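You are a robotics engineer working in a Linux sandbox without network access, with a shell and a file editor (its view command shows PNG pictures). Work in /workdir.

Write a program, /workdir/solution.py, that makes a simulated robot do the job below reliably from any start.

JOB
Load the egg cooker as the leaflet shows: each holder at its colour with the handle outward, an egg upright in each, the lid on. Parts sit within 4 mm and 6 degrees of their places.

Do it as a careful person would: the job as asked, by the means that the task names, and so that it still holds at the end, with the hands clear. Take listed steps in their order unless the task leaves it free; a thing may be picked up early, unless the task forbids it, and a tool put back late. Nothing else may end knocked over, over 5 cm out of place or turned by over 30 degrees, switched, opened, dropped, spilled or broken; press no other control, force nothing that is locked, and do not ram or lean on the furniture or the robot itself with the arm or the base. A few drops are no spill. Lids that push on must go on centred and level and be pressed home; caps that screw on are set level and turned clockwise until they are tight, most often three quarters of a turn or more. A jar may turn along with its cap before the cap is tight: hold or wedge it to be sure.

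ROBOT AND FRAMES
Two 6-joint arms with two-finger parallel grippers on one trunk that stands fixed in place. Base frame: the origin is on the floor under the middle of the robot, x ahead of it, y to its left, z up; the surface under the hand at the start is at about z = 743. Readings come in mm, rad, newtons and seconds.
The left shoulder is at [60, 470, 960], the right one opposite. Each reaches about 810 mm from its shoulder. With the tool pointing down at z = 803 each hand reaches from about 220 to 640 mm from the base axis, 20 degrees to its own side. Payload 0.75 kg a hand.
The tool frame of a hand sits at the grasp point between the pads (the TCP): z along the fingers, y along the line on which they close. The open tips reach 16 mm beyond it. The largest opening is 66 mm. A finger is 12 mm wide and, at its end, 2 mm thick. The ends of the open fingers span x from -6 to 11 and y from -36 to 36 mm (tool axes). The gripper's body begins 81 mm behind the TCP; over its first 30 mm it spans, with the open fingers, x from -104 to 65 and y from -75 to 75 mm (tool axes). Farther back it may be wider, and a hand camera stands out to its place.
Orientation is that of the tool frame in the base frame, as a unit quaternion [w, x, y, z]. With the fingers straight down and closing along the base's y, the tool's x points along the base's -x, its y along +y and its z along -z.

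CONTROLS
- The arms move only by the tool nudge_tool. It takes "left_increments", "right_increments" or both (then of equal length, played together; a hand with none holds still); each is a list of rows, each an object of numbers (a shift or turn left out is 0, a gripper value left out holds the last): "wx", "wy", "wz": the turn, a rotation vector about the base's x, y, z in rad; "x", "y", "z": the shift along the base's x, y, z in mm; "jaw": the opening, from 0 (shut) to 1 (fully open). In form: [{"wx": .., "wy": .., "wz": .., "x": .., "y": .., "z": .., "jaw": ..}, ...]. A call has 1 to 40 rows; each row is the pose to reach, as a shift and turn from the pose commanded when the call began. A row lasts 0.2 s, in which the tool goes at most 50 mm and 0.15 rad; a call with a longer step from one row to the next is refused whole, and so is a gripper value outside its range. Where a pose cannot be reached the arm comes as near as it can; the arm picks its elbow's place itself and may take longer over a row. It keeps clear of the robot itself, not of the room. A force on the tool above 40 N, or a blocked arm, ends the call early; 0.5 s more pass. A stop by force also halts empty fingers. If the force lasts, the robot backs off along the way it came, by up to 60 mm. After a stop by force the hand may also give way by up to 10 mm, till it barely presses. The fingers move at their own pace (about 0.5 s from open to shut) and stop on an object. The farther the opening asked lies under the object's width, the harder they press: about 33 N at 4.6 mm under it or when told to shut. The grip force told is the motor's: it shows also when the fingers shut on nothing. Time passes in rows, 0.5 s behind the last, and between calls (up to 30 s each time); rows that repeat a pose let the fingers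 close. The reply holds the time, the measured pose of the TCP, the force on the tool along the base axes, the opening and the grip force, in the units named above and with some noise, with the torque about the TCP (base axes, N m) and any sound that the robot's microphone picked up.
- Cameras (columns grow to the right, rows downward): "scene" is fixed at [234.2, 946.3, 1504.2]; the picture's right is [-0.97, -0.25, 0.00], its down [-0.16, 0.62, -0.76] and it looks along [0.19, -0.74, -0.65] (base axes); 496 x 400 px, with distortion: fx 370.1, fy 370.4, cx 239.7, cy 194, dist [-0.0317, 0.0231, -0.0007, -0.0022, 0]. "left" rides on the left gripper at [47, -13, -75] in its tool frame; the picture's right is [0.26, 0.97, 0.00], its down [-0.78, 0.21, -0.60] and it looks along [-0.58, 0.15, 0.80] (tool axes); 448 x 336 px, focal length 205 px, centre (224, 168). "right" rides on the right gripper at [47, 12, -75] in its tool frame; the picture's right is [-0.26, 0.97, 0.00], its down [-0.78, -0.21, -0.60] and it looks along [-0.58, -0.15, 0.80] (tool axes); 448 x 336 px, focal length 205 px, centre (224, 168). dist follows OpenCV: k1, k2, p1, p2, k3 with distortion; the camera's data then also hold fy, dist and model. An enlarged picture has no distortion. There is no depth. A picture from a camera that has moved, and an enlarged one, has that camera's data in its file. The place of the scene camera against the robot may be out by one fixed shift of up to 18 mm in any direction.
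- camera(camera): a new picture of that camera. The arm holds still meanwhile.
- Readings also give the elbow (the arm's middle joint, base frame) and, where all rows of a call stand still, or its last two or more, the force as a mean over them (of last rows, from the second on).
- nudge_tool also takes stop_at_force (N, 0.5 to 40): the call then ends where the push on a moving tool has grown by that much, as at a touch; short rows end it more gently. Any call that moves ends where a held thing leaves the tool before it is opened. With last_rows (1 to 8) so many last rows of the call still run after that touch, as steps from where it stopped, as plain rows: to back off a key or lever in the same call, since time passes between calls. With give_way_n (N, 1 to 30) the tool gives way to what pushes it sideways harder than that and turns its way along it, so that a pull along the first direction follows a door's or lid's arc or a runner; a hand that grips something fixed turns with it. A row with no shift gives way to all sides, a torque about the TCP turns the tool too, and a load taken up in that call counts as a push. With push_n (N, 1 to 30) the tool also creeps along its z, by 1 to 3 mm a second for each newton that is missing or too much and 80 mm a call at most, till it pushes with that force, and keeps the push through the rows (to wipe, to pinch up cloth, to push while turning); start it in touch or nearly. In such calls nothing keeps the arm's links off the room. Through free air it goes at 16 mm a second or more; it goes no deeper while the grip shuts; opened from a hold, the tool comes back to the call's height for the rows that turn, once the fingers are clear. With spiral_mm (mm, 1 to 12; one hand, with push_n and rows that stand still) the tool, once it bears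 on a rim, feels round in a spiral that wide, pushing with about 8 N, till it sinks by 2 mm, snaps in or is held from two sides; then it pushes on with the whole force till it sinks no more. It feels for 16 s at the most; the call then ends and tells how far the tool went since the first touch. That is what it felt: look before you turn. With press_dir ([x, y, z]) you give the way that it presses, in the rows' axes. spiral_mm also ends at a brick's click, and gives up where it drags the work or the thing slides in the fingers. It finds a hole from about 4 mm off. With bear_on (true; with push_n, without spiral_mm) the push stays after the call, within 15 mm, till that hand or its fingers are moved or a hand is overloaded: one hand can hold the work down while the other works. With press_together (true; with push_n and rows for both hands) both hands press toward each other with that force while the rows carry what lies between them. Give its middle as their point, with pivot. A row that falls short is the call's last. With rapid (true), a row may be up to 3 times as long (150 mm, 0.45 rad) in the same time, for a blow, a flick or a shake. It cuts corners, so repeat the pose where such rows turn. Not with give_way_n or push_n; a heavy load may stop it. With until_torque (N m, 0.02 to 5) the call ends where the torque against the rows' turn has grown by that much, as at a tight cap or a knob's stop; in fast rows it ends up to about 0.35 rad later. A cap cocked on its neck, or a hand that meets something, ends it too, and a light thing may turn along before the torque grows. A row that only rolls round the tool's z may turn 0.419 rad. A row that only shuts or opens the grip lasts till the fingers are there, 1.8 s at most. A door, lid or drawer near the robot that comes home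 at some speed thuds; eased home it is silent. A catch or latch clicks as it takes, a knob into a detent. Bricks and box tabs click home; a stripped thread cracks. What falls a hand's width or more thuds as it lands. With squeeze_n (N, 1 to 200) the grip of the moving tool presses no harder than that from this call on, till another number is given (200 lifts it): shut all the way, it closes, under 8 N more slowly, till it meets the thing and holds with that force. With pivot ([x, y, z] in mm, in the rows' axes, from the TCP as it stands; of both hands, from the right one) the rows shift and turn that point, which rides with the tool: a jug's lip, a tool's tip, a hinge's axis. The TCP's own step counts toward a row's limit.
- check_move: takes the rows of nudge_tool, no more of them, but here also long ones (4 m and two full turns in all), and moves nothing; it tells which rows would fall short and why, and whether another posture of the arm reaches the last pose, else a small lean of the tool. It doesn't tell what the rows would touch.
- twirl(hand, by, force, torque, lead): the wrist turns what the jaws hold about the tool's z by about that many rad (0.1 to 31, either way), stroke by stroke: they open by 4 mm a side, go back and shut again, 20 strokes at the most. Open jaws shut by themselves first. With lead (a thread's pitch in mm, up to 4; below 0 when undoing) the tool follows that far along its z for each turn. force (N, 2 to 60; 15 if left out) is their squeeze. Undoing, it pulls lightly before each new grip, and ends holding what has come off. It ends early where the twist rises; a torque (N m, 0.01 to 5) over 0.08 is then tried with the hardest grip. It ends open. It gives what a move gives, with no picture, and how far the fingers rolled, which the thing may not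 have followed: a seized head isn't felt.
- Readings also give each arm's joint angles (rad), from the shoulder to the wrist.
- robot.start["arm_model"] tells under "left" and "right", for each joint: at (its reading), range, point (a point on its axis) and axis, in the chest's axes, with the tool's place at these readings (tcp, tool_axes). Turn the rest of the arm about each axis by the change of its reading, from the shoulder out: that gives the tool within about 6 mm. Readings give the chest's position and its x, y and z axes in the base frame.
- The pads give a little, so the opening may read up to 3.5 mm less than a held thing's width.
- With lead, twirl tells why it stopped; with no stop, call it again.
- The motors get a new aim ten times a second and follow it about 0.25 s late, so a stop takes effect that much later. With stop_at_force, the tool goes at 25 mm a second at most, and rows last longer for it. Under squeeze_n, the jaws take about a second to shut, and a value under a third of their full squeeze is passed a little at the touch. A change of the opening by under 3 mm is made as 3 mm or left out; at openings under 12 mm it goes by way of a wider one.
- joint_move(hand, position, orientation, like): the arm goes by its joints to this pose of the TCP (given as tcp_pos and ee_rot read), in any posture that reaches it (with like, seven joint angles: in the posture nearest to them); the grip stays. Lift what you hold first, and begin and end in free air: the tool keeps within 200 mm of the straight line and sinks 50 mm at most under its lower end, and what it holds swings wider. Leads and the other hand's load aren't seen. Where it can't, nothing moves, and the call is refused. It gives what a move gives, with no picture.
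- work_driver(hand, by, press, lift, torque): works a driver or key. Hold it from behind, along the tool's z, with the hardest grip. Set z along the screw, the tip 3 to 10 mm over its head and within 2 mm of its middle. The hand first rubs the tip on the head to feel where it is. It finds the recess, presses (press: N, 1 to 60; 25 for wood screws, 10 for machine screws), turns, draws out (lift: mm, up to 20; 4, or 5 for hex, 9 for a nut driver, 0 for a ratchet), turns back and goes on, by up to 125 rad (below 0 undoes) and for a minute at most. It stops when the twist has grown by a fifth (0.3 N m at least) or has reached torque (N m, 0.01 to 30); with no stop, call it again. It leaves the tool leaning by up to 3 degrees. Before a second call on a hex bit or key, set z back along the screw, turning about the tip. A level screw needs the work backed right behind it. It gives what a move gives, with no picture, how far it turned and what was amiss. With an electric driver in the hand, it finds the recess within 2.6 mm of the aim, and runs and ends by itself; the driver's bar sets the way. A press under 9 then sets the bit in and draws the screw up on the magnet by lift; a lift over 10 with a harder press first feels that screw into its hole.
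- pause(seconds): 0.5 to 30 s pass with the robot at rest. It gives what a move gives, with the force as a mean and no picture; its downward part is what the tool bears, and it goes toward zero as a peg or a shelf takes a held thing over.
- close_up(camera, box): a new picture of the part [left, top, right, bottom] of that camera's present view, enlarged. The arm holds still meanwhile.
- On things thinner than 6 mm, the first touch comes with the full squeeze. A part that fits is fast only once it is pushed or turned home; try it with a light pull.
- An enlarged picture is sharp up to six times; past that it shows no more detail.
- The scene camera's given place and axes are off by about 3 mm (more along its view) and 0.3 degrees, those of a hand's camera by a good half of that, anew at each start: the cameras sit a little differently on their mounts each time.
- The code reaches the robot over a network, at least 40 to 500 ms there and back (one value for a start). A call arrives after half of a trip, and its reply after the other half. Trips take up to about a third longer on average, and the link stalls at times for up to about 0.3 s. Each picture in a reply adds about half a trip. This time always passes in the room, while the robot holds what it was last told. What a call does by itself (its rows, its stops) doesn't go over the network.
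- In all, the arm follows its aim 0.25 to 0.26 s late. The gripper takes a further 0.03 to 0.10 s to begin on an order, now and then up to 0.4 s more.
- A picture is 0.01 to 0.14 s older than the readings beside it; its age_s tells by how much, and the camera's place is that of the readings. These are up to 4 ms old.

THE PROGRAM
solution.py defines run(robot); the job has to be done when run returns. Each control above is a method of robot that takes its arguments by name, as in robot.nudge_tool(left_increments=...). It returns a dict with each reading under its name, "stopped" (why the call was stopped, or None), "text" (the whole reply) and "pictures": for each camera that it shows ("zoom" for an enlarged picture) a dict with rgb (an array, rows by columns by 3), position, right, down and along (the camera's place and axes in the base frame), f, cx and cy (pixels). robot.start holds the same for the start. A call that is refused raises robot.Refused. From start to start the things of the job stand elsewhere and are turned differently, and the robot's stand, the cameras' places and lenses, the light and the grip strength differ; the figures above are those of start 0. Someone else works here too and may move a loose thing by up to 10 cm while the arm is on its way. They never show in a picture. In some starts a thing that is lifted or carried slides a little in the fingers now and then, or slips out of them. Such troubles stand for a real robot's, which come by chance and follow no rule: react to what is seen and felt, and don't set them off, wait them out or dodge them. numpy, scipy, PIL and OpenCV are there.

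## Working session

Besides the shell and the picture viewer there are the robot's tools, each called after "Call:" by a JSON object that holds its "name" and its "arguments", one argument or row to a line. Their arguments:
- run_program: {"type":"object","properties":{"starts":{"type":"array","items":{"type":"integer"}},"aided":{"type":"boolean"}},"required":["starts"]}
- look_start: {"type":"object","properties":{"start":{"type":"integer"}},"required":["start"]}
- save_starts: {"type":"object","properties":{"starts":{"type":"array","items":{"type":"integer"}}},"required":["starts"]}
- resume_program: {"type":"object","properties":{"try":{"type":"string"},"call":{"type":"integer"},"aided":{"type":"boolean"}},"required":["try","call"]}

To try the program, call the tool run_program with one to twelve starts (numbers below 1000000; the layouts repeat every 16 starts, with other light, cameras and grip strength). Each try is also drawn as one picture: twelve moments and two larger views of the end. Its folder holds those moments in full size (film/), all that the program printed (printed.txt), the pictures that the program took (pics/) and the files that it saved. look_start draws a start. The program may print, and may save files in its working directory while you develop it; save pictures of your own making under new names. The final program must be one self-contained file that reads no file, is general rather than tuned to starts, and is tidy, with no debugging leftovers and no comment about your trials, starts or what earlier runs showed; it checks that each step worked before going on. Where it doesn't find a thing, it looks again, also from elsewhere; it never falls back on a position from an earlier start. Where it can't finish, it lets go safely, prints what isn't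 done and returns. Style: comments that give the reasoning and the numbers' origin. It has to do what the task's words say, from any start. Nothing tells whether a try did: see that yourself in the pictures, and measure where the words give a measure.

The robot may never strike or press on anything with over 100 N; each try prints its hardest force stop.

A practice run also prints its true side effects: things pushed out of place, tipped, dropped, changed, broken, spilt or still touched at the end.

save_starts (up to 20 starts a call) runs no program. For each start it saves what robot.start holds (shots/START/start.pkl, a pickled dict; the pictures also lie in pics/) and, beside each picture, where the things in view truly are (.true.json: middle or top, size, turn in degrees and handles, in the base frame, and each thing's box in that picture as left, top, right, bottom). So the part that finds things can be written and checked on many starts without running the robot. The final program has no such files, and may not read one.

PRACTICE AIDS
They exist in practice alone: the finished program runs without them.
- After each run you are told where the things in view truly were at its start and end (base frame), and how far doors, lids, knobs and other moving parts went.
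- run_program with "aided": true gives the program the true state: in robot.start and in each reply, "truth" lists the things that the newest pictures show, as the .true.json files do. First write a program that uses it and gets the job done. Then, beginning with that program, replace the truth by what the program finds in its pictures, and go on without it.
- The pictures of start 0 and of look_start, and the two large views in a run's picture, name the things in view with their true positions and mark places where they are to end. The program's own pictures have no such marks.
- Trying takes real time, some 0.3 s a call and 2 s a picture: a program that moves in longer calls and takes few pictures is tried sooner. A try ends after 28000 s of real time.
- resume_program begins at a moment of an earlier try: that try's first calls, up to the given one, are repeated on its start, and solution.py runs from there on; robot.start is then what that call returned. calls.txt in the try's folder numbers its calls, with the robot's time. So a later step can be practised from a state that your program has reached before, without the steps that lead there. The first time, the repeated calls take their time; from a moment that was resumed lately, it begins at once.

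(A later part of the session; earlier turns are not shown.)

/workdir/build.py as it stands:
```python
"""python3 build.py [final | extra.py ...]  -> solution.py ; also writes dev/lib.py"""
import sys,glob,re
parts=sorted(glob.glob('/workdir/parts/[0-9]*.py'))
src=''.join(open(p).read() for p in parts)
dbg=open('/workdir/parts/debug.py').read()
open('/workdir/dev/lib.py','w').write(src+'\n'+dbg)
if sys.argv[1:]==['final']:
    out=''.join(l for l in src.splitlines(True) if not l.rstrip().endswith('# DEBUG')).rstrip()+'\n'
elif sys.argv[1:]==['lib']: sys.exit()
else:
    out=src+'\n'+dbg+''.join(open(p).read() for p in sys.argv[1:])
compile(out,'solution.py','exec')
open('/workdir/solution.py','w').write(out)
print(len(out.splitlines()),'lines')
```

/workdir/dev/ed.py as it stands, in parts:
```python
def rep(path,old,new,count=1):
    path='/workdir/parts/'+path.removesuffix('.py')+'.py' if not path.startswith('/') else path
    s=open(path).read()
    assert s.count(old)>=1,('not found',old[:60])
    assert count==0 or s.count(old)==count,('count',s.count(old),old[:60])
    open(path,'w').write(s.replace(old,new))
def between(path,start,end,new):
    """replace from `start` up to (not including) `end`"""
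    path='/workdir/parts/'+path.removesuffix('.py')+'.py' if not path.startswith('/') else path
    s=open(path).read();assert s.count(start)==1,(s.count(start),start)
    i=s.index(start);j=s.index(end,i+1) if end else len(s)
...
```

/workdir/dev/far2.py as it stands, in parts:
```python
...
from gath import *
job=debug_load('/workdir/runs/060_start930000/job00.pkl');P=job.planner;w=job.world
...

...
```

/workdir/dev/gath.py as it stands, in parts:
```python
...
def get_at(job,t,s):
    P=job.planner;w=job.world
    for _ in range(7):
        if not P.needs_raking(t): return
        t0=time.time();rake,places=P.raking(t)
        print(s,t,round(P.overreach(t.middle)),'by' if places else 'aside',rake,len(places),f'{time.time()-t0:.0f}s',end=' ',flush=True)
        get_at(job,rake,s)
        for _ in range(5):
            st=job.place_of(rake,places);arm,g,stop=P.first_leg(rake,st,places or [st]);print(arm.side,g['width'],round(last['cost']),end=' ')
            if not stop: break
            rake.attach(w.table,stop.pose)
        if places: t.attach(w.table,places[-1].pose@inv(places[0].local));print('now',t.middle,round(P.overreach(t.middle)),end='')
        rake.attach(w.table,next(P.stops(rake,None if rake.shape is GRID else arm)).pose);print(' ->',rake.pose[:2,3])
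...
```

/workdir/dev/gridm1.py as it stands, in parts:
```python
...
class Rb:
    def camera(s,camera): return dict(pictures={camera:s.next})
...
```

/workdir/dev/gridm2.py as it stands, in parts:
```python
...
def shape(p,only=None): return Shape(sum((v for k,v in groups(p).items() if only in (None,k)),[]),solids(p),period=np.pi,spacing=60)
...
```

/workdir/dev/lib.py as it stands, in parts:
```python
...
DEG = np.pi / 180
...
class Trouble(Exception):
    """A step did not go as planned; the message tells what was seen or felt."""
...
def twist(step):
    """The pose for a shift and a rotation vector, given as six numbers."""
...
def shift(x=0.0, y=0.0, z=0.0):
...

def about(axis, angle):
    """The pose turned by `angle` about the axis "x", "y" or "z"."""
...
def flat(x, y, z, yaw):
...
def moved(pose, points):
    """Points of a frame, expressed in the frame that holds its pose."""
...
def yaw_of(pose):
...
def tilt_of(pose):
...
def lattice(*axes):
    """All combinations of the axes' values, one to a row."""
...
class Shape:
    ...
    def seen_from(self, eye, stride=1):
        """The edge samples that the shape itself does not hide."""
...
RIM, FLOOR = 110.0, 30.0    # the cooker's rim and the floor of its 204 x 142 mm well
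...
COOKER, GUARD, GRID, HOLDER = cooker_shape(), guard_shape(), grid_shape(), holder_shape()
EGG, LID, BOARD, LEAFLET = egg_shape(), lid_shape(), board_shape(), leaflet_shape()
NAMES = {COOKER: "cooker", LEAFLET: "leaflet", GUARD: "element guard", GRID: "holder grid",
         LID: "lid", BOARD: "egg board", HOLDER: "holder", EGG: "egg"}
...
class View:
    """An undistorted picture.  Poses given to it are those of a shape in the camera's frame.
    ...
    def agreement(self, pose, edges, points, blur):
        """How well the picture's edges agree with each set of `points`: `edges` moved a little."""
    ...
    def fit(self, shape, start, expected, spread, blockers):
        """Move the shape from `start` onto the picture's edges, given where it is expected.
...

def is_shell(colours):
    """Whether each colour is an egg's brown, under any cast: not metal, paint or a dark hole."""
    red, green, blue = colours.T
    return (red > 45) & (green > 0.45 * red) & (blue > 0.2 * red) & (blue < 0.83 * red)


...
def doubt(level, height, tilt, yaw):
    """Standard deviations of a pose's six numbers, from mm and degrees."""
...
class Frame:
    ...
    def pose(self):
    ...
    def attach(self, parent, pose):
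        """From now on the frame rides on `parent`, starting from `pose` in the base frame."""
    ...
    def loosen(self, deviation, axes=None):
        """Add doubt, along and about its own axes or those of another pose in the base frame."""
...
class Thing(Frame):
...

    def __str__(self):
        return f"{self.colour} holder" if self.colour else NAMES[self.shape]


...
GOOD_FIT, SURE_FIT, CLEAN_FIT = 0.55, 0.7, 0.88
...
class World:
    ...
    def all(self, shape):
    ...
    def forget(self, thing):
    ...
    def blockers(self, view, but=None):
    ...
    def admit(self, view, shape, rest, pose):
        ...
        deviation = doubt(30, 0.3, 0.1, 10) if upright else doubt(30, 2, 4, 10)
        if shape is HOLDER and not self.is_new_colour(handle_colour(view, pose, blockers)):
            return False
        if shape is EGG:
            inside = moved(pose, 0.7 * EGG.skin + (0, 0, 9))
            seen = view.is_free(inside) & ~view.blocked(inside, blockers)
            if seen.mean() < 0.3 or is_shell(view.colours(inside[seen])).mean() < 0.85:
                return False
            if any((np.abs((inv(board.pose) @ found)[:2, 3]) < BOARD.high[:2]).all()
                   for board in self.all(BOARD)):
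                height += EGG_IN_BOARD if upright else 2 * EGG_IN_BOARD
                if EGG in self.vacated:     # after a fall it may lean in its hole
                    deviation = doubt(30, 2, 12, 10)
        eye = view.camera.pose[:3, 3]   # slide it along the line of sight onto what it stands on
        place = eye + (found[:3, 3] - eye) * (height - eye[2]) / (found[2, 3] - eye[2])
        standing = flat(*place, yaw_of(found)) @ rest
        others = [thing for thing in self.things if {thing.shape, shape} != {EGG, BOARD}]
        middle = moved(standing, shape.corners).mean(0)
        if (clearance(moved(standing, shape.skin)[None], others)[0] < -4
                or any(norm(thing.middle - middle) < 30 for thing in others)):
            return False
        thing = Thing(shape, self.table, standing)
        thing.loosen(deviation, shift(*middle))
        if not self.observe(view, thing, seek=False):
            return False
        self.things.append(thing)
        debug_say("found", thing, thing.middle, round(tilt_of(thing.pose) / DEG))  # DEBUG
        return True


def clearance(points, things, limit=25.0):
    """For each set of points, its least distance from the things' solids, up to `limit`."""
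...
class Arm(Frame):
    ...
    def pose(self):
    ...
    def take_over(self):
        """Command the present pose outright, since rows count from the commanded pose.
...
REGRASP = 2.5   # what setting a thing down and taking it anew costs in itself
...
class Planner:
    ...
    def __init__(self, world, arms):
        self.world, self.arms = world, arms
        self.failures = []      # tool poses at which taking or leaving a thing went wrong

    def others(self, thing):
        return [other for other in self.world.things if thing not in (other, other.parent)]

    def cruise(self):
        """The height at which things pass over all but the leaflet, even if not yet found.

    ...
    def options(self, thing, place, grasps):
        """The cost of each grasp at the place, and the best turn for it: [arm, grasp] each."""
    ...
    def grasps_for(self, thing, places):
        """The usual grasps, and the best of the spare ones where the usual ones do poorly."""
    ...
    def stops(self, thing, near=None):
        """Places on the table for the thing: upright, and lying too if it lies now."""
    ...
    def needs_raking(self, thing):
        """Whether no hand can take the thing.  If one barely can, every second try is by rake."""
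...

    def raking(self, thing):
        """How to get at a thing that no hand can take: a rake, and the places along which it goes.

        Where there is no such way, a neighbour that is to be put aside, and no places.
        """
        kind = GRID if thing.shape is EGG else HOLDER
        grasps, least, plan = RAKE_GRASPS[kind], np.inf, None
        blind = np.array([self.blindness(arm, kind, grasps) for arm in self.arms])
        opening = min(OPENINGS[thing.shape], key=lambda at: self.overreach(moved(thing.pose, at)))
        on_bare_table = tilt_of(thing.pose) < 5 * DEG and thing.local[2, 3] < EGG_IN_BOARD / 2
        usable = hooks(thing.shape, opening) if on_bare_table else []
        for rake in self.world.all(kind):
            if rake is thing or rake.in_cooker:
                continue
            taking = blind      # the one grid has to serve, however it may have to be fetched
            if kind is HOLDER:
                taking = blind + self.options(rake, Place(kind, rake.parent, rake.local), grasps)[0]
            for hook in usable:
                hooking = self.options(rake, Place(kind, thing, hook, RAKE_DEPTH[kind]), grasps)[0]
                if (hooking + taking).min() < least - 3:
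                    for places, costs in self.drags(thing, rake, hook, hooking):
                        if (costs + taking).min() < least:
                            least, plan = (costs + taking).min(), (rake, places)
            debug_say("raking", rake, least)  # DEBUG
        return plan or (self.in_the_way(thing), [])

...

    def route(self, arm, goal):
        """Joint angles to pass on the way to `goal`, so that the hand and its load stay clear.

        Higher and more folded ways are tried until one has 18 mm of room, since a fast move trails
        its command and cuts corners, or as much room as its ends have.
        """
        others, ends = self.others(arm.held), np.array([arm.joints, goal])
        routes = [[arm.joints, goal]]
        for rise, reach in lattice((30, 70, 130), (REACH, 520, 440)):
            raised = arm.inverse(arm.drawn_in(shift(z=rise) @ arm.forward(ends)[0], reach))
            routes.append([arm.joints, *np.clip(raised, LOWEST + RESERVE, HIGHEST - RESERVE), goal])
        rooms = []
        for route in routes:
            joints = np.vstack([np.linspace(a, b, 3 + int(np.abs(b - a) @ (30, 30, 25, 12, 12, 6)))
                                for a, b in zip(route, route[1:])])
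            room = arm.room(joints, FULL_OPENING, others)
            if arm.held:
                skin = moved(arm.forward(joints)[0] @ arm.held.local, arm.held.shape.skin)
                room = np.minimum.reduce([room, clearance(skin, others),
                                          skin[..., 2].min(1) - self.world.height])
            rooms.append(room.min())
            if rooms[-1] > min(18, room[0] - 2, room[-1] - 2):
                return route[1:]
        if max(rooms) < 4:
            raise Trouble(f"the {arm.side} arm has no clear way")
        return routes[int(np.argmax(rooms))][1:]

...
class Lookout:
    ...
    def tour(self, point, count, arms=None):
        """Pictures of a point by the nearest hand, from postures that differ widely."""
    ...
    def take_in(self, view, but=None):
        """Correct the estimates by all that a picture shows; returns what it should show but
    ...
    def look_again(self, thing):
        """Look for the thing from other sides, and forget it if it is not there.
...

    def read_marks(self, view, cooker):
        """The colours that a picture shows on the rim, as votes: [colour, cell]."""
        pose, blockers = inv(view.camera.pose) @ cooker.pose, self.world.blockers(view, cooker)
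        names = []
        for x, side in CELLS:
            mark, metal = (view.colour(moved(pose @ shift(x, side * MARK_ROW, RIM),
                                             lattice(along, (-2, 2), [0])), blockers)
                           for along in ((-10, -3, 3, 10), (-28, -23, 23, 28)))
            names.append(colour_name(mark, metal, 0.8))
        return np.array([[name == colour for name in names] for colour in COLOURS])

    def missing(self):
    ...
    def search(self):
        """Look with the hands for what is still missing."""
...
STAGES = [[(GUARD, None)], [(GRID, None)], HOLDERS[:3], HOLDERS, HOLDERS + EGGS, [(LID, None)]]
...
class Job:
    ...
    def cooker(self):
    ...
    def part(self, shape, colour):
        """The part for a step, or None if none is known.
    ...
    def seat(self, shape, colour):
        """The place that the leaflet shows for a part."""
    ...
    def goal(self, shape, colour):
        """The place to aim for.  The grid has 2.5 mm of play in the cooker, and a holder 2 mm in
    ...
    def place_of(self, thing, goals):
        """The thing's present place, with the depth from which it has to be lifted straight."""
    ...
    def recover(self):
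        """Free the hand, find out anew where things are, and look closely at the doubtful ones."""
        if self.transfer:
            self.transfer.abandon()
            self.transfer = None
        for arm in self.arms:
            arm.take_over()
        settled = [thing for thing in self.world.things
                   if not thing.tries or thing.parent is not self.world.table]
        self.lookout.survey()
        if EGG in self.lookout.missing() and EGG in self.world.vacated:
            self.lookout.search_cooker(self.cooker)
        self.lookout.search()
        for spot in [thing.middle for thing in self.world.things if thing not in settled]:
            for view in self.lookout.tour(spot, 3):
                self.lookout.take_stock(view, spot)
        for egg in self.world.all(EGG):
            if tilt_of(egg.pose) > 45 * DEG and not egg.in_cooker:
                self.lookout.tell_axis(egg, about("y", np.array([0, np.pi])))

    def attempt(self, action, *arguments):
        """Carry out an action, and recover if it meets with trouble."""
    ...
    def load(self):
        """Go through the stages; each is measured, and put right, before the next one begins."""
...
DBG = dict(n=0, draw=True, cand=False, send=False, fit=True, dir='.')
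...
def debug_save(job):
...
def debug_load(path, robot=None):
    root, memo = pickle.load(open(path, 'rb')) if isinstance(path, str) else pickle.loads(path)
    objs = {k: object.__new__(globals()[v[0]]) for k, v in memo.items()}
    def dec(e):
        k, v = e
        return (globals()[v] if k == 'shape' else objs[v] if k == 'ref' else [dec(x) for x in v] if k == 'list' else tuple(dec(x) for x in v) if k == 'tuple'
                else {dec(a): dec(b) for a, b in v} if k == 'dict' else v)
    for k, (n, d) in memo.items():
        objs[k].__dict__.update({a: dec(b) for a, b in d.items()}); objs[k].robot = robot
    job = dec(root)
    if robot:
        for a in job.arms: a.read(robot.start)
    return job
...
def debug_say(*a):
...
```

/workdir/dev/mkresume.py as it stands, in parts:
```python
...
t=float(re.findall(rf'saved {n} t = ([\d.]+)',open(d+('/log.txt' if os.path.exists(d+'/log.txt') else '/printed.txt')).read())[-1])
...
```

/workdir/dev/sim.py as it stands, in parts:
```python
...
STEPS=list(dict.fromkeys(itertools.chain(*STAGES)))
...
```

View /tmp/a.png

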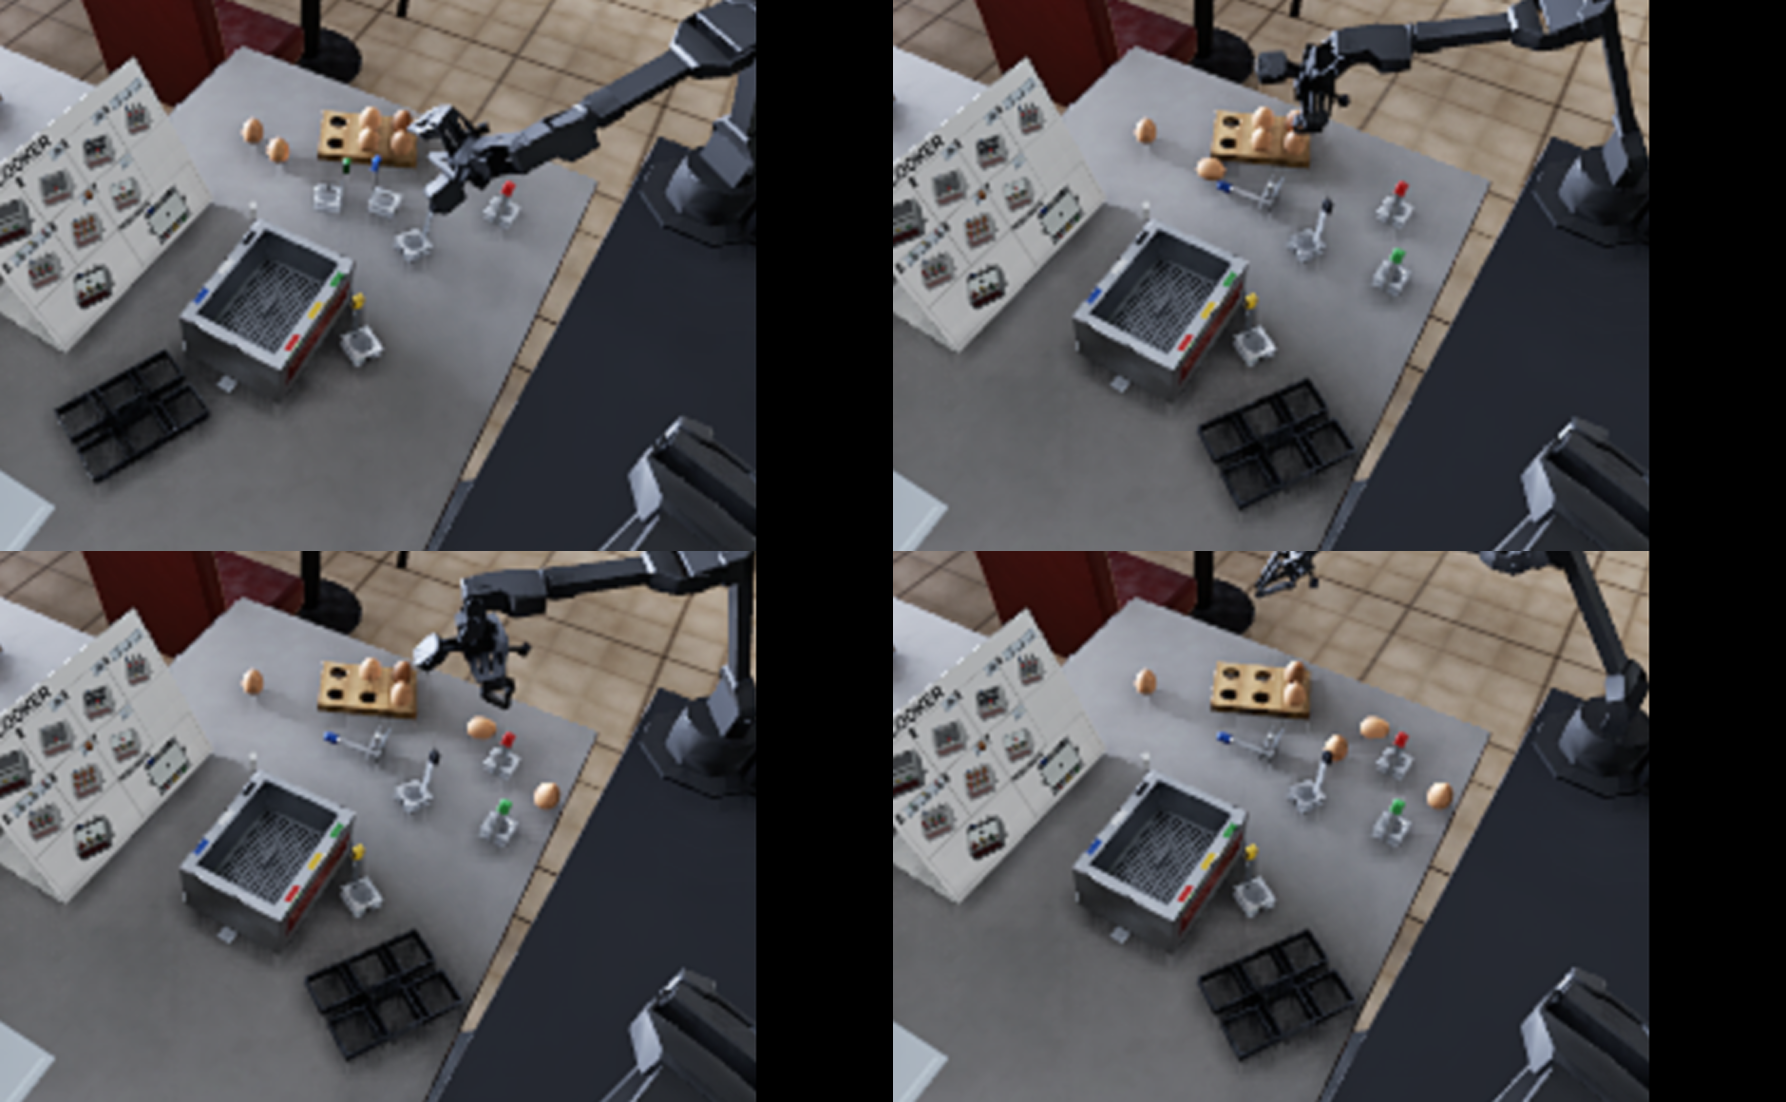

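```bash
cd /workdir && export OMP_NUM_THREADS=1 && python3 - <<'EOF'
import sys; sys.path.insert(0,'dev')
from ed import *
rep('6_plan','''        self.failures = []      # tool poses at which taking or leaving a thing went wrong

    def others(self, thing):
        return [other for other in self.world.things if thing not in (other, other.parent)]
''','''        self.failures = []      # tool poses at which taking or leaving a thing went wrong
        self.ignored = []       # things that a plan supposes to be put aside already

    def others(self, thing):
        return [other for other in self.world.things
                if thing not in (other, other.parent) and other not in self.ignored]
''')
rep('6_plan','''    def raking(self, thing):
        """How to get at a thing that no hand can take: a rake, and the places along which it goes.

        Where there is no such way, a neighbour that is to be put aside, and no places.
        """
''','''    def best_drag(self, thing):
        """The least cost of raking the thing nearer, and the rake and its places for that."""
''')
between('6_plan','''        return plan or (self.in_the_way(thing), [])''','''    def route(''','''        return least, plan

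    def in_the_way(self, thing):
        """The small things within a rake's length of the arm's way to the thing, nearest first."""
        shoulder = min((arm.shoulder for arm in self.arms), key=lambda at: norm(at - thing.middle))
        way = np.linspace(thing.middle, (thing.middle + shoulder) / 2, 9)
        for other in sorted(self.others(thing), key=lambda other: norm(other.middle - way[1])):
            if (other.shape in (HOLDER, thing.shape) and other.parent is self.world.table
                    and norm(way - other.middle, axis=1).min() < 2 * GRID.high[0]):
                # Only for an egg's sake is a holder raked, so that no two wait for each other.
                if (thing.shape, other.shape) == (EGG, HOLDER) or not self.needs_raking(other):
                    yield other

    def raking(self, thing):
        """How to get at a thing that no hand can take: a rake, and the places along which it goes.

        If a neighbour makes that dearer than putting it aside would be: that one, and no places.
        """
        actual, plan = self.best_drag(thing)
        self.ignored = list(self.in_the_way(thing))
        cost = self.best_drag(thing)[0]
        while cost + 2 * REGRASP < actual:
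            other = self.ignored.pop()
            cost, without = self.best_drag(thing)[0], cost
            if cost > without + 2 * REGRASP:
                plan = other, []
                break
        self.ignored = []
        if not plan:
            raise Trouble(f"no hand can get at the {thing}")
        return plan

''')
rep('4_belief','''        self.things.append(thing)
        debug_say("found"''','''        if shape is BOARD:      # eggs in it that were taken to stand on the table are found anew
            self.things = [other for other in self.things
                           if other.shape is not EGG or not thing.is_under(other.pose)]
        self.things.append(thing)
        debug_say("found"''')
rep('4_belief','''            if any((np.abs((inv(board.pose) @ found)[:2, 3]) < BOARD.high[:2]).all()
                   for board in self.all(BOARD)):
''','''            if any(board.is_under(found) for board in self.all(BOARD)):
''')
rep('4_belief','''    def __str__(self):''','''    def is_under(self, pose, margin=0.0):
        return (np.abs((inv(self.pose) @ pose)[:2, 3]) < self.shape.high[:2] + margin).all()

    def __str__(self):''')
EOF
python3 build.py lib && cd dev && sed -i 's/for _ in range(7):/for _ in range(9):/' gath.py && (timeout 1500 python3 far2.py 1 > /tmp/far2.txt 2>&1 &) ; cd /workdir; cat > /tmp/body.py <<'EOF'
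def body(job):
    w=job.world; L=job.lookout
    DBG.update(draw=False)
    for step in dict.fromkeys(itertools.chain(*STAGES[:-1])):
        th=job.part(*step); g=job.seat(*step); th.attach(g.parent,g.pose); th.loosen(doubt(1.5,0.5,0.1,1)); th.tries=1
    for a in job.arms: a.take_over()
    lid=w.all(LID)[0]; lid.attach(w.table,flat(490,290,950,0)); w.forget(lid)
    views=[]
    for view in L.tour(job.cooker.pose[:3,3]+(0,0,RIM),6):
        L.take_in(view)
        views.append(dict(image=view.image,free=view.free,focal=view.focal,centre=view.centre,cam=view.camera.pose,things=[(NAMES[t.shape],t.pose) for t in w.things]))
    pickle.dump(views,open('views.pkl','wb'))
    debug_save(job)
EOF
python3 dev/mkresume.py runs/060_start930009 0 /tmp/body.py
```

```text
2555 lines
49 129.8 s nudge_tool
50 129.9 s camera
```

Call:
{"name": "resume_program", "arguments": {
  "try": "058_start930009",
  "call": 1218,
  "aided": true
}}

```text
start 930009: the program crashed; ended at 2543 s after 2 calls; force stops 0; side effects: none; picture: runs/061_start930009/film.png
truly, at the start (base frame, mm): element guard middle [308.0, 450.0, 765.0], turned -97.0 degrees; holder grid middle [521.0, 484.0, 774.0], turned 110.0 degrees; red egg holder middle [670.0, 38.0, 805.0], turned -57.0 degrees; brown egg middle [520.0, -238.0, 782.0], turned -68.0 degrees; yellow egg holder middle [326.0, 115.0, 805.0], turned 30.0 degrees; brown egg middle [545.0, -299.0, 782.0], turned -68.0 degrees; green egg holder middle [530.0, -35.0, 805.0], turned 128.0 degrees; brown egg middle [581.0, -213.0, 782.0], turned -68.0 degrees; blue egg holder middle [538.0, -113.0, 805.0], turned -84.0 degrees; brown egg middle [606.0, -274.0, 782.0], turned -68.0 degrees; white egg holder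 middle [581.0, 59.0, 805.0], turned -77.0 degrees; brown egg middle [730.0, -152.0, 776.0], turned 106.0 degrees; black egg holder middle [315.0, -14.0, 805.0], turned -149.0 degrees; brown egg middle [667.0, -249.0, 782.0], turned -68.0 degrees; cooker lid middle [443.0, 723.0, 764.0], turned 99.0 degrees
truly, at the end (base frame, mm): element guard middle [481.0, 214.0, 795.0], turned -78.0 degrees; holder grid middle [479.0, 213.0, 816.0], turned 103.0 degrees; red egg holder middle [421.0, 272.0, 847.0], turned 104.0 degrees; brown egg middle [517.0, 222.0, 824.0], turned 5.0 degrees; yellow egg holder middle [437.0, 204.0, 847.0], turned 102.0 degrees; brown egg middle [533.0, 153.0, 824.0], turned -63.0 degrees; green egg holder middle [451.0, 136.0, 847.0], turned 103.0 degrees; brown egg middle [456.0, 137.0, 824.0], turned -106.0 degrees; blue egg holder middle [506.0, 291.0, 847.0], turned -77.0 degrees; brown egg middle [501.0, 290.0, 824.0], turned 73.0 degrees; white egg holder middle [521.0, 223.0, 847.0], turned -78.0 degrees; brown egg middle [426.0, 273.0, 824.0], turned 25.0 degrees; black egg holder middle [538.0, 154.0, 847.0], turned -77.0 degrees; brown egg middle [441.0, 205.0, 824.0], turned -145.0 degrees; cooker lid middle [490.0, 263.0, 902.0], turned 135.0 degrees
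Traceback (most recent call last):
  File "solution.py", line 2553, in run
    try: body(job)
         ~~~~^^^^^
  File "solution.py", line 2545, in body
    for view in L.tour(job.cooker.pose[:3,3]+(0,0,RIM),6):
                ~~~~~~^^^^^^^^^^^^^^^^^^^^^^^^^^^^^^^^^^^
  File "solution.py", line 1696, in tour
    postures = self.planner.viewpoints(arm, point)
  File "solution.py", line 1651, in viewpoints
    good = (arm.allows(joints) & (z > self.cruise() + 40) & (tools[:, 2, 2] < -0.5) & (x > 200)
                                      ~~~~~~~~~~~^^
  File "solution.py", line 1373, in cruise
    tops = [thing.surroundings(0)[:, 2].max() for thing in self.others(carried)
                                                           ~~~~~~~~~~~^^^^^^^^^
  File "solution.py", line 1365, in others
    if thing not in (other, other.parent) and other not in self.ignored]
                                                           ^^^^^^^^^^^^
AttributeError: 'Planner' object has no attribute 'ignored'
```

```bash
cat /tmp/far2.txt
```

```text
Traceback (most recent call last):
  File "/workdir/dev/far2.py", line 13, in <module>
    try: get_at(job,t,0)
         ~~~~~~^^^^^^^^^
  File "/workdir/dev/gath.py", line 5, in get_at
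    if not P.needs_raking(t): return
           ~~~~~~~~~~~~~~^^^
  File "/workdir/dev/lib.py", line 1540, in needs_raking
    and self.least_cost(thing, Place(thing.shape, thing.parent, thing.local)) >= limit)
        ~~~~~~~~~~~~~~~^^^^^^^^^^^^^^^^^^^^^^^^^^^^^^^^^^^^^^^^^^^^^^^^^^^^^^
  File "/workdir/dev/lib.py", line 1449, in least_cost
    return self.options(thing, place, self.grasps_for(thing, [place]))[0].min()
                                      ~~~~~~~~~~~~~~~^^^^^^^^^^^^^^^^
  File "/workdir/dev/lib.py", line 1443, in grasps_for
    if spare is not None and self.options(thing, place, grasps)[0].min() > 4:
                             ~~~~~~~~~~~~^^^^^^^^^^^^^^^^^^^^^^
  File "/workdir/dev/lib.py", line 1435, in options
    costs = np.array([self.access(arm, thing, place, grasps["pose"], grasps["width"])
                      ~~~~~~~~~~~^^^^^^^^^^^^^^^^^^^^^^^^^^^^^^^^^^^^^^^^^^^^^^^^^^^^
  File "/workdir/dev/lib.py", line 1403, in access
    costs, others = np.full(tools.shape[:2], np.inf), self.others(thing)
                                                      ~~~~~~~~~~~^^^^^^^
  File "/workdir/dev/lib.py", line 1365, in others
    if thing not in (other, other.parent) and other not in self.ignored]
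                                                           ^^^^^^^^^^^^
AttributeError: 'Planner' object has no attribute 'ignored'
```

```bash
cd /workdir && export OMP_NUM_THREADS=1 && python3 - <<'EOF'
import sys; sys.path.insert(0,'dev')
from ed import *
rep('debug','''    job = dec(root)
''','''    job = dec(root); job.planner.__dict__.setdefault('ignored', [])
''')
EOF
python3 build.py lib && cd dev && (timeout 1500 python3 far2.py 1 > /tmp/far2.txt 2>&1 &) ; cd /workdir; python3 dev/mkresume.py runs/060_start930009 0 /tmp/body.py
```

```text
2555 lines
49 129.8 s nudge_tool
50 129.9 s camera
```

Call:
{"name": "resume_program", "arguments": {
  "try": "058_start930009",
  "call": 1218,
  "aided": true
}}

```text
start 930009: the program ran to its end; ended at 2619 s after 25 calls; force stops 0; side effects: none; picture: runs/062_start930009/film.png
truly, at the start (base frame, mm): element guard middle [308.0, 450.0, 765.0], turned -97.0 degrees; holder grid middle [521.0, 484.0, 774.0], turned 110.0 degrees; red egg holder middle [670.0, 38.0, 805.0], turned -57.0 degrees; brown egg middle [520.0, -238.0, 782.0], turned -68.0 degrees; yellow egg holder middle [326.0, 115.0, 805.0], turned 30.0 degrees; brown egg middle [545.0, -299.0, 782.0], turned -68.0 degrees; green egg holder middle [530.0, -35.0, 805.0], turned 128.0 degrees; brown egg middle [581.0, -213.0, 782.0], turned -68.0 degrees; blue egg holder middle [538.0, -113.0, 805.0], turned -84.0 degrees; brown egg middle [606.0, -274.0, 782.0], turned -68.0 degrees; white egg holder middle [581.0, 59.0, 805.0], turned -77.0 degrees; brown egg middle [730.0, -152.0, 776.0], turned 106.0 degrees; black egg holder middle [315.0, -14.0, 805.0], turned -149.0 degrees; brown egg middle [667.0, -249.0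, 782.0], turned -68.0 degrees; cooker lid middle [443.0, 723.0, 764.0], turned 99.0 degrees
truly, at the end (base frame, mm): element guard middle [481.0, 214.0, 795.0], turned -78.0 degrees; holder grid middle [479.0, 213.0, 816.0], turned 103.0 degrees; red egg holder middle [421.0, 272.0, 847.0], turned 104.0 degrees; brown egg middle [517.0, 222.0, 824.0], turned 5.0 degrees; yellow egg holder middle [437.0, 204.0, 847.0], turned 102.0 degrees; brown egg middle [533.0, 153.0, 824.0], turned -63.0 degrees; green egg holder middle [451.0, 136.0, 847.0], turned 103.0 degrees; brown egg middle [456.0, 137.0, 824.0], turned -106.0 degrees; blue egg holder middle [506.0, 291.0, 847.0], turned -77.0 degrees; brown egg middle [501.0, 290.0, 824.0], turned 73.0 degrees; white egg holder middle [521.0, 223.0, 847.0], turned -78.0 degrees; brown egg middle [426.0, 273.0, 824.0], turned 25.0 degrees; black egg holder middle [538.0, 154.0, 847.0], turned -77.0 degrees; brown egg middle [441.0, 205.0, 824.0], turned -145.0 degrees; cooker lid middle [490.0, 263.0, 902.0], turned 135.0 degrees
Not in place: the lid
END offset [-3.3 -1.3  0.4] guard:2.1/0 grid:0.3/0 holder:1.0/0,1.0/0,0.8/0,0.6/0,0.9/0,0.2/0 egg:0.8/4,0.2/1,0.9/0,0.5/0,0.1/1,0.3/1 lid:
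```

```bash
cat /tmp/far2.txt; cd /workdir; d=$(ls -d runs/*_start930009 | tail -1); echo $d; python3 -c "
import pickle,cv2,numpy as np
V=pickle.load(open('$d/views.pkl','rb'))
ims=[np.uint8(v['image'].clip(0,255))[:,:,::-1] for v in V]
cv2.imwrite('/tmp/a.png',np.vstack([np.hstack(ims[:3]),np.hstack(ims[3:])]))"
```

```text
0 egg 107 aside blue holder 0 24s right 12.0 1  -> [ 365. -315.]
0 egg 107 aside green holder 0 29s right 18.0 2  -> [ 305. -165.]
0 egg 107 by holder grid 6 5s egg no hand can bring the holder grid to its place
egg no hand can get at the egg
runs/062_start930009
```

View /tmp/a.png

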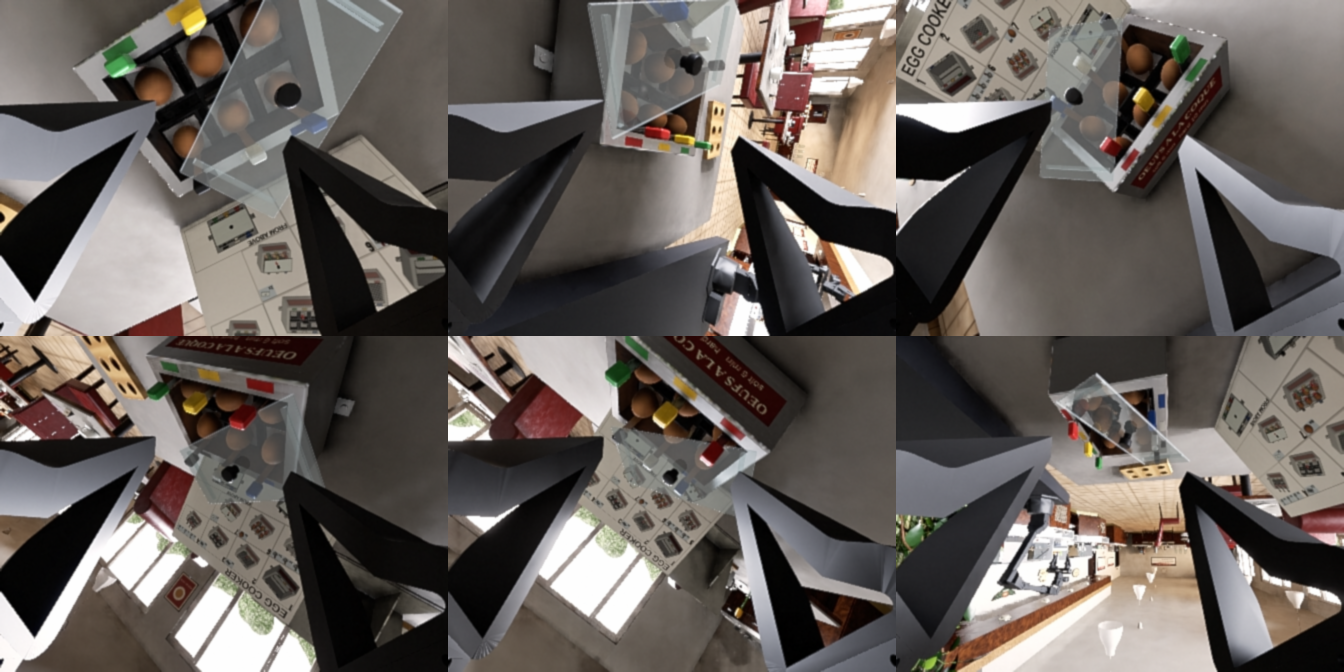

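```bash
cd /workdir && export OMP_NUM_THREADS=1 && sed -n 20,94p parts/1_geometry.py | grep -n "def " && python3 - <<'EOF'
import sys; sys.path.insert(0,'dev')
from ed import *
rep('3_vision','''def is_shell(colours):''','''def joint_poses(shots, shape, places):
    """Poses of the shape, at any slant and with its middle near one of the places, that agree with
    the edges in several pictures at once.  A shot is a view, its camera's pose and its blockers."""
    def best_of(poses, blur):
        scores = 0
        for view, camera, _ in shots:
            seen = inv(camera) @ poses
            edges = shape.seen_from(inv(seen[0])[:3, 3], 1 + int(blur * len(shape.edges) / 300))
            scores += view.agreement(seen[0], edges, np.float32(moved(seen, edges[:, :3])), blur)
        return scores.max(), poses[scores.argmax()]

    random, middle = np.random.default_rng(0), shift(*shape.corners.mean(0))
    slant = (130 if shape is HOLDER else 40) * DEG      # a flat part would slide off at more
    x, y, z = random.uniform(-1, 1, (3, 1500))
    turns = about("x", slant * x) @ about("y", slant * y) @ about("z", np.pi * z) @ inv(middle)
    places = shift(*np.vstack([places.mean(0), places]).T)
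    for _, pose in sorted((best_of(places @ turn, 6) for turn in turns), key=lambda t: -t[0])[:40]:
        for blur in (6, 4, 3, 2, 1.5, 1):   # pixels, each of which spans some 1.5 mm or a degree
            steps = random.normal(size=(600, 6)) * doubt(1, 1, 1, 0.7) * blur
            steps[0] = 0
            pose = best_of(pose @ middle @ twist(steps) @ inv(middle), blur)[1]
        yield pose


def is_shell(colours):''')
EOF
python3 build.py lib && cat > dev/fall1.py <<'EOF'
from lib import *
import sys,time
V=pickle.load(open('/workdir/runs/062_start930009/views.pkl','rb'));S={n:s for s,n in NAMES.items()}
def shots_without(k=None):
    out=[]
    for v in V:
        view=View(v['image'],v['focal'],v['centre']+0.5,None);view.image=v['image'];view.free=v['free']
        out.append((view,v['cam'],[(S[n],inv(v['cam'])@p) for i,(n,p) in enumerate(v['things']) if i!=k]))
    return out
def test(shape,spot,k=None):
    shots=shots_without(k);t=time.time()
    places=spot+lattice(*[np.arange(-108,109,12)]*2,np.arange(20,171,15))
    class T: pass
    th=[]
    for i,(n,p) in enumerate(V[-1]['things']):
        if i!=k: a=T();a.shape=S[n];a.pose=p;th.append(a)
    c=clearance(places[:,None],th,60);places=places[(c>0)&(c<50)];print(len(places))
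    spread=np.diag(doubt(1,1,0.5,0.5)**2);res=[]
    for j,pose in enumerate(joint_poses(shots,shape,places)):
        f=np.array([view.fit(shape,inv(cam)@pose,inv(cam)@pose,spread,bl)[2:] for view,cam,bl in shots])
        res.append(((f[:,0]**2*f[:,1]).sum(),j,f,pose))
    res.sort(key=lambda r:-r[0]);print(time.time()-t)
    for m,j,f,pose in res[:4]+res[10::10]: print(round(m),j,(100*f[:,0]).round(),f[:,1],moved(pose,shape.corners).mean(0),round(tilt_of(pose)/DEG),round(yaw_of(pose)/DEG))
test(LID,np.array([470,310,748.]))
k=[i for i,(n,p) in enumerate(V[-1]['things']) if n=='holder'][2];print(moved(V[-1]['things'][k][1],HOLDER.corners).mean(0))
test(HOLDER,np.array([470,180,748.]),k)
test(GUARD,np.array([470,180,748.]))
EOF
cd dev && timeout 570 python3 fall1.py
```

```text
11:def twist(step):
24:def untwist(pose):
29:def shift(x=0.0, y=0.0, z=0.0):
36:def about(axis, angle):
46:def flat(x, y, z, yaw):
50:def moved(pose, points):
55:def unit(vectors):
59:def yaw_of(pose):
63:def tilt_of(pose):
67:def wrapped(angle, period=2 * np.pi):
71:def lattice(*axes):
2501
29.178874731063843
331 22 [82. 66. 74. 64. 64. 64.] [118. 103. 132. 105.  98. 126.] [491.9 264.1 902.1] 18 -44
325 31 [81. 67. 75. 63. 62. 63.] [116. 107. 134. 104.  95. 123.] [491.6 264.  902.2] 18 -44
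319 17 [81. 65. 74. 64. 64. 62.] [116. 104. 131. 103.  96. 122.] [492.7 264.2 901.1] 19 135
39 15 [23. 21. 57. 72. 91. 18.] [11.  6. 23. 26. 20.  7.] [493.9 185.6 786.1] 49 -166
24 13 [13. 21. 46. 21. 78. 12.] [ 6. 11. 26. 11. 28.  6.] [490.6 213.3 802.9] 41 -15
16 38 [16. 19. 27. 33. 34. 29.] [23. 26. 38. 40. 39. 38.] [483.4 218.7 865.4] 10 -79
9 19 [31. 13. 27. 13. 62. 12.] [ 5.  4.  8.  4. 20.  4.] [459.2 193.  803.6] 46 -37
[439.3 205.5 847. ]
2930
26.093886137008667
37 4 [15. 66. 17. 30. 24. 57.] [ 9. 41. 13. 24. 18. 47.] [457.8 145.1 856. ] 91 95
37 26 [27. 61. 27. 33. 22. 50.] [17. 49. 22. 26. 18. 48.] [455.5 143.2 856.7] 97 88
33 28 [16. 56. 21. 45. 24. 55.] [10. 35. 16. 28. 18. 46.] [457.8 146.5 856.5] 92 95
31 33 [64. 48. 16. 30. 39. 10.] [43. 35. 12. 21. 22.  8.] [464.1 138.7 866. ] 97 96
20 35 [42. 46. 21. 15. 24. 32.] [33. 39. 17. 12. 19. 38.] [463.  150.1 876.8] 96 80
13 23 [47. 25. 29. 21. 27. 26.] [36. 19. 15. 11. 12. 21.] [472.8 146.4 853.3] 60 162
9 32 [36. 27. 32. 25. 12. 16.] [33. 18. 20. 13.  6. 13.] [462.1 196.1 844.2] 25 -162
2976
22.045939683914185
45 13 [33. 30. 39. 52. 42. 40.] [39. 25. 49. 54. 50. 49.] [476.  218.8 838.5] 22 -76
41 30 [17. 49. 18. 68. 23. 26.] [20. 53. 27. 51. 20. 30.] [584.3 115.  841.1] 42 34
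37 38 [15. 26. 42. 42. 41. 39.] [17. 24. 56. 45. 49. 60.] [477.8 218.4 845.5] 16 -76
33 39 [29. 48. 16. 54. 40. 43.] [39. 32. 18. 44. 18. 34.] [567.2  99.2 824. ] 45 -130
25 21 [ 4. 65. 10. 34. 10. 23.] [ 3. 51.  5. 25.  7. 23.] [574.   64.8 816.2] 40 70
9 28 [ 7. 48. 32. 30. 11. 22.] [ 2. 26.  8. 13.  4. 17.] [568.1  57.1 790.9] 62 -114
2 15 [15. 11.  0.  0.  0. 50.] [11.  2.  0.  0.  0.  7.] [470.8 142.9 793.2] 48 -94
```

```bash
cd /workdir && export OMP_NUM_THREADS=1 && python3 - <<'EOF'
import sys; sys.path.insert(0,'dev')
from ed import *
rep('7_look','''    def read_marks(self, view, cooker):''','''    def search_on_top(self, shape, cooker):
        """Look for a part that has fallen onto other things, near where it left the hand."""
        world, spot, shots = self.world, self.world.vacated[shape], []
        for view in self.tour(spot + (0, 0, RIM), 6):
            self.take_in(view)
            shots.append((view, view.camera.pose, world.blockers(view)))
        places = spot + lattice(*[np.arange(-108, 109, 12)] * 2, np.arange(20, 171, 15))
        gaps = clearance(places[:, None], world.things, 60)
        places, spread = places[(gaps > 5) & (gaps < 50)], np.diag(doubt(1, 1, 0.5, 0.5) ** 2)
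        found, most = None, 100     # fewer hits than that are found in any clutter
        for pose in joint_poses(shots, shape, places) if shots and len(places) else ():
            shares, hits = np.transpose([
                view.fit(shape, *[inv(camera) @ pose] * 2, spread, blockers)[2:]
                for view, camera, blockers in shots])
            if (hits.sum() > most and np.median(shares) > GOOD_FIT
                    and clearance(moved(pose, shape.skin), world.things) > -6):
                found, most = pose, hits.sum()
        debug_say("on top", NAMES[shape], most, found is not None and found[:3, 3])  # DEBUG
        if found is not None:
            thing = Thing(shape, cooker if cooker.is_under(found) else world.table, found)
            thing.loosen(doubt(3, 3, 2, 2))
            world.things.append(thing)
            self.look_again(thing)

    def read_marks(self, view, cooker):''')
rep('9_job','''        self.lookout.search()
        for spot in [thing''','''        self.lookout.search()
        for shape in (GUARD, GRID, HOLDER, LID):
            if shape in self.lookout.missing() and shape in self.world.vacated:
                self.lookout.search_on_top(shape, self.cooker)
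        for spot in [thing''')
rep('4_belief','''    def is_under(self, pose, margin=0.0):
        return (np.abs((inv(self.pose) @ pose)[:2, 3]) < self.shape.high[:2] + margin).all()''','''    def is_under(self, pose):
        return (np.abs((inv(self.pose) @ pose)[:2, 3]) < self.shape.high[:2]).all()''')
EOF
python3 build.py lib && cat > dev/far3.py <<'EOF'
from top import *
job=debug_load('/workdir/runs/060_start930000/job00.pkl');P=job.planner;w=job.world
for e in w.all(EGG):
    if e.middle[1]<-300: e.attach(w.table,shift(-3,7,6)@e.pose)
th=job.part(*STEPS[0]);g=job.goal(*STEPS[0]);th.attach(g.parent,g.pose)
job.part(HOLDER,'blue').attach(w.table,flat(365,-315,w.height,0));job.part(HOLDER,'green').attach(w.table,flat(305,-165,w.height,0))
egg=sorted(w.all(EGG),key=lambda e:-e.middle[0])[1]
c,(rake,places)=P.best_drag(egg);print(c,len(places))
st=job.place_of(rake,places);gr=P.grasps_for(rake,(st,places[0]))
lv=np.max([P.options(rake,p,gr)[0] for p in places],0);ok=np.isfinite(lv[1]);print('rake grasps',[(g['width'],round(np.arcsin(g['pose'][2,0])/DEG),round(x,1)) for g,x in zip(gr[ok],lv[1][ok])])
tk=P.options(rake,st,gr)[0];print(tk.min(1))
for s in P.stops(rake):
    o=P.options(rake,s,gr)[0];print(s.pose[:2,3],round(yaw_of(s.pose)/DEG),o.min(1),(o+tk).min(1),(o+lv).min(1))
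EOF
cd dev; (timeout 500 python3 far3.py > /tmp/far3.txt 2>&1 &); cd ..; cat > /tmp/body.py <<'EOF'
def body(job):
    w=job.world; L=job.lookout
    DBG.update(draw=False)
    for step in dict.fromkeys(itertools.chain(*STAGES[:-1])):
        th=job.part(*step); g=job.seat(*step); th.attach(g.parent,g.pose); th.loosen(doubt(1.5,0.5,0.1,1)); th.tries=1
    lid=w.all(LID)[0]; lid.attach(w.table,flat(480,230,950,0)); w.forget(lid)
    job.attempt(job.recover)
    job.load()
EOF
python3 dev/mkresume.py runs/060_start930009 0 /tmp/body.py; cat dev/t_opt.py
```

```text
2601 lines
49 129.8 s nudge_tool
50 129.9 s camera

DBG.update(settle=False, eggs=False, cap=6000)
```

Call:
{"name": "resume_program", "arguments": {
  "try": "058_start930009",
  "call": 1218,
  "aided": true
}}

```text
start 930009: the program ran to its end; ended at 3105 s after 205 calls; force stops 0; side effects: none; picture: runs/063_start930009/film.png
truly, at the start (base frame, mm): element guard middle [308.0, 450.0, 765.0], turned -97.0 degrees; holder grid middle [521.0, 484.0, 774.0], turned 110.0 degrees; red egg holder middle [670.0, 38.0, 805.0], turned -57.0 degrees; brown egg middle [520.0, -238.0, 782.0], turned -68.0 degrees; yellow egg holder middle [326.0, 115.0, 805.0], turned 30.0 degrees; brown egg middle [545.0, -299.0, 782.0], turned -68.0 degrees; green egg holder middle [530.0, -35.0, 805.0], turned 128.0 degrees; brown egg middle [581.0, -213.0, 782.0], turned -68.0 degrees; blue egg holder middle [538.0, -113.0, 805.0], turned -84.0 degrees; brown egg middle [606.0, -274.0, 782.0], turned -68.0 degrees; white egg holder middle [581.0, 59.0, 805.0], turned -77.0 degrees; brown egg middle [730.0, -152.0, 776.0], turned 106.0 degrees; black egg holder middle [315.0, -14.0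, 805.0], turned -149.0 degrees; brown egg middle [667.0, -249.0, 782.0], turned -68.0 degrees; cooker lid middle [443.0, 723.0, 764.0], turned 99.0 degrees
truly, at the end (base frame, mm): element guard middle [481.0, 214.0, 795.0], turned -78.0 degrees; holder grid middle [479.0, 213.0, 816.0], turned 103.0 degrees; red egg holder middle [422.0, 272.0, 847.0], turned 104.0 degrees; brown egg middle [517.0, 222.0, 824.0], turned 5.0 degrees; yellow egg holder middle [437.0, 204.0, 847.0], turned 102.0 degrees; brown egg middle [533.0, 153.0, 824.0], turned -63.0 degrees; green egg holder middle [451.0, 136.0, 847.0], turned 103.0 degrees; brown egg middle [456.0, 137.0, 824.0], turned -106.0 degrees; blue egg holder middle [506.0, 291.0, 847.0], turned -77.0 degrees; brown egg middle [501.0, 290.0, 824.0], turned 73.0 degrees; white egg holder middle [521.0, 223.0, 847.0], turned -78.0 degrees; brown egg middle [426.0, 273.0, 824.0], turned 25.0 degrees; black egg holder middle [538.0, 154.0, 847.0], turned -77.0 degrees; brown egg middle [441.0, 205.0, 824.0], turned -145.0 degrees; cooker lid middle [481.0, 214.0, 868.0], turned 102.0 degrees
The egg cooker is loaded.
END offset [-3.2 -0.9  0.2] guard:2.0/0 grid:0.4/0 holder:1.0/0,1.1/0,1.0/0,0.5/0,0.9/0,1.0/0 egg:0.9/4,0.3/1,1.1/1,0.4/0,0.0/1,0.4/1 lid:2.0/0
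```

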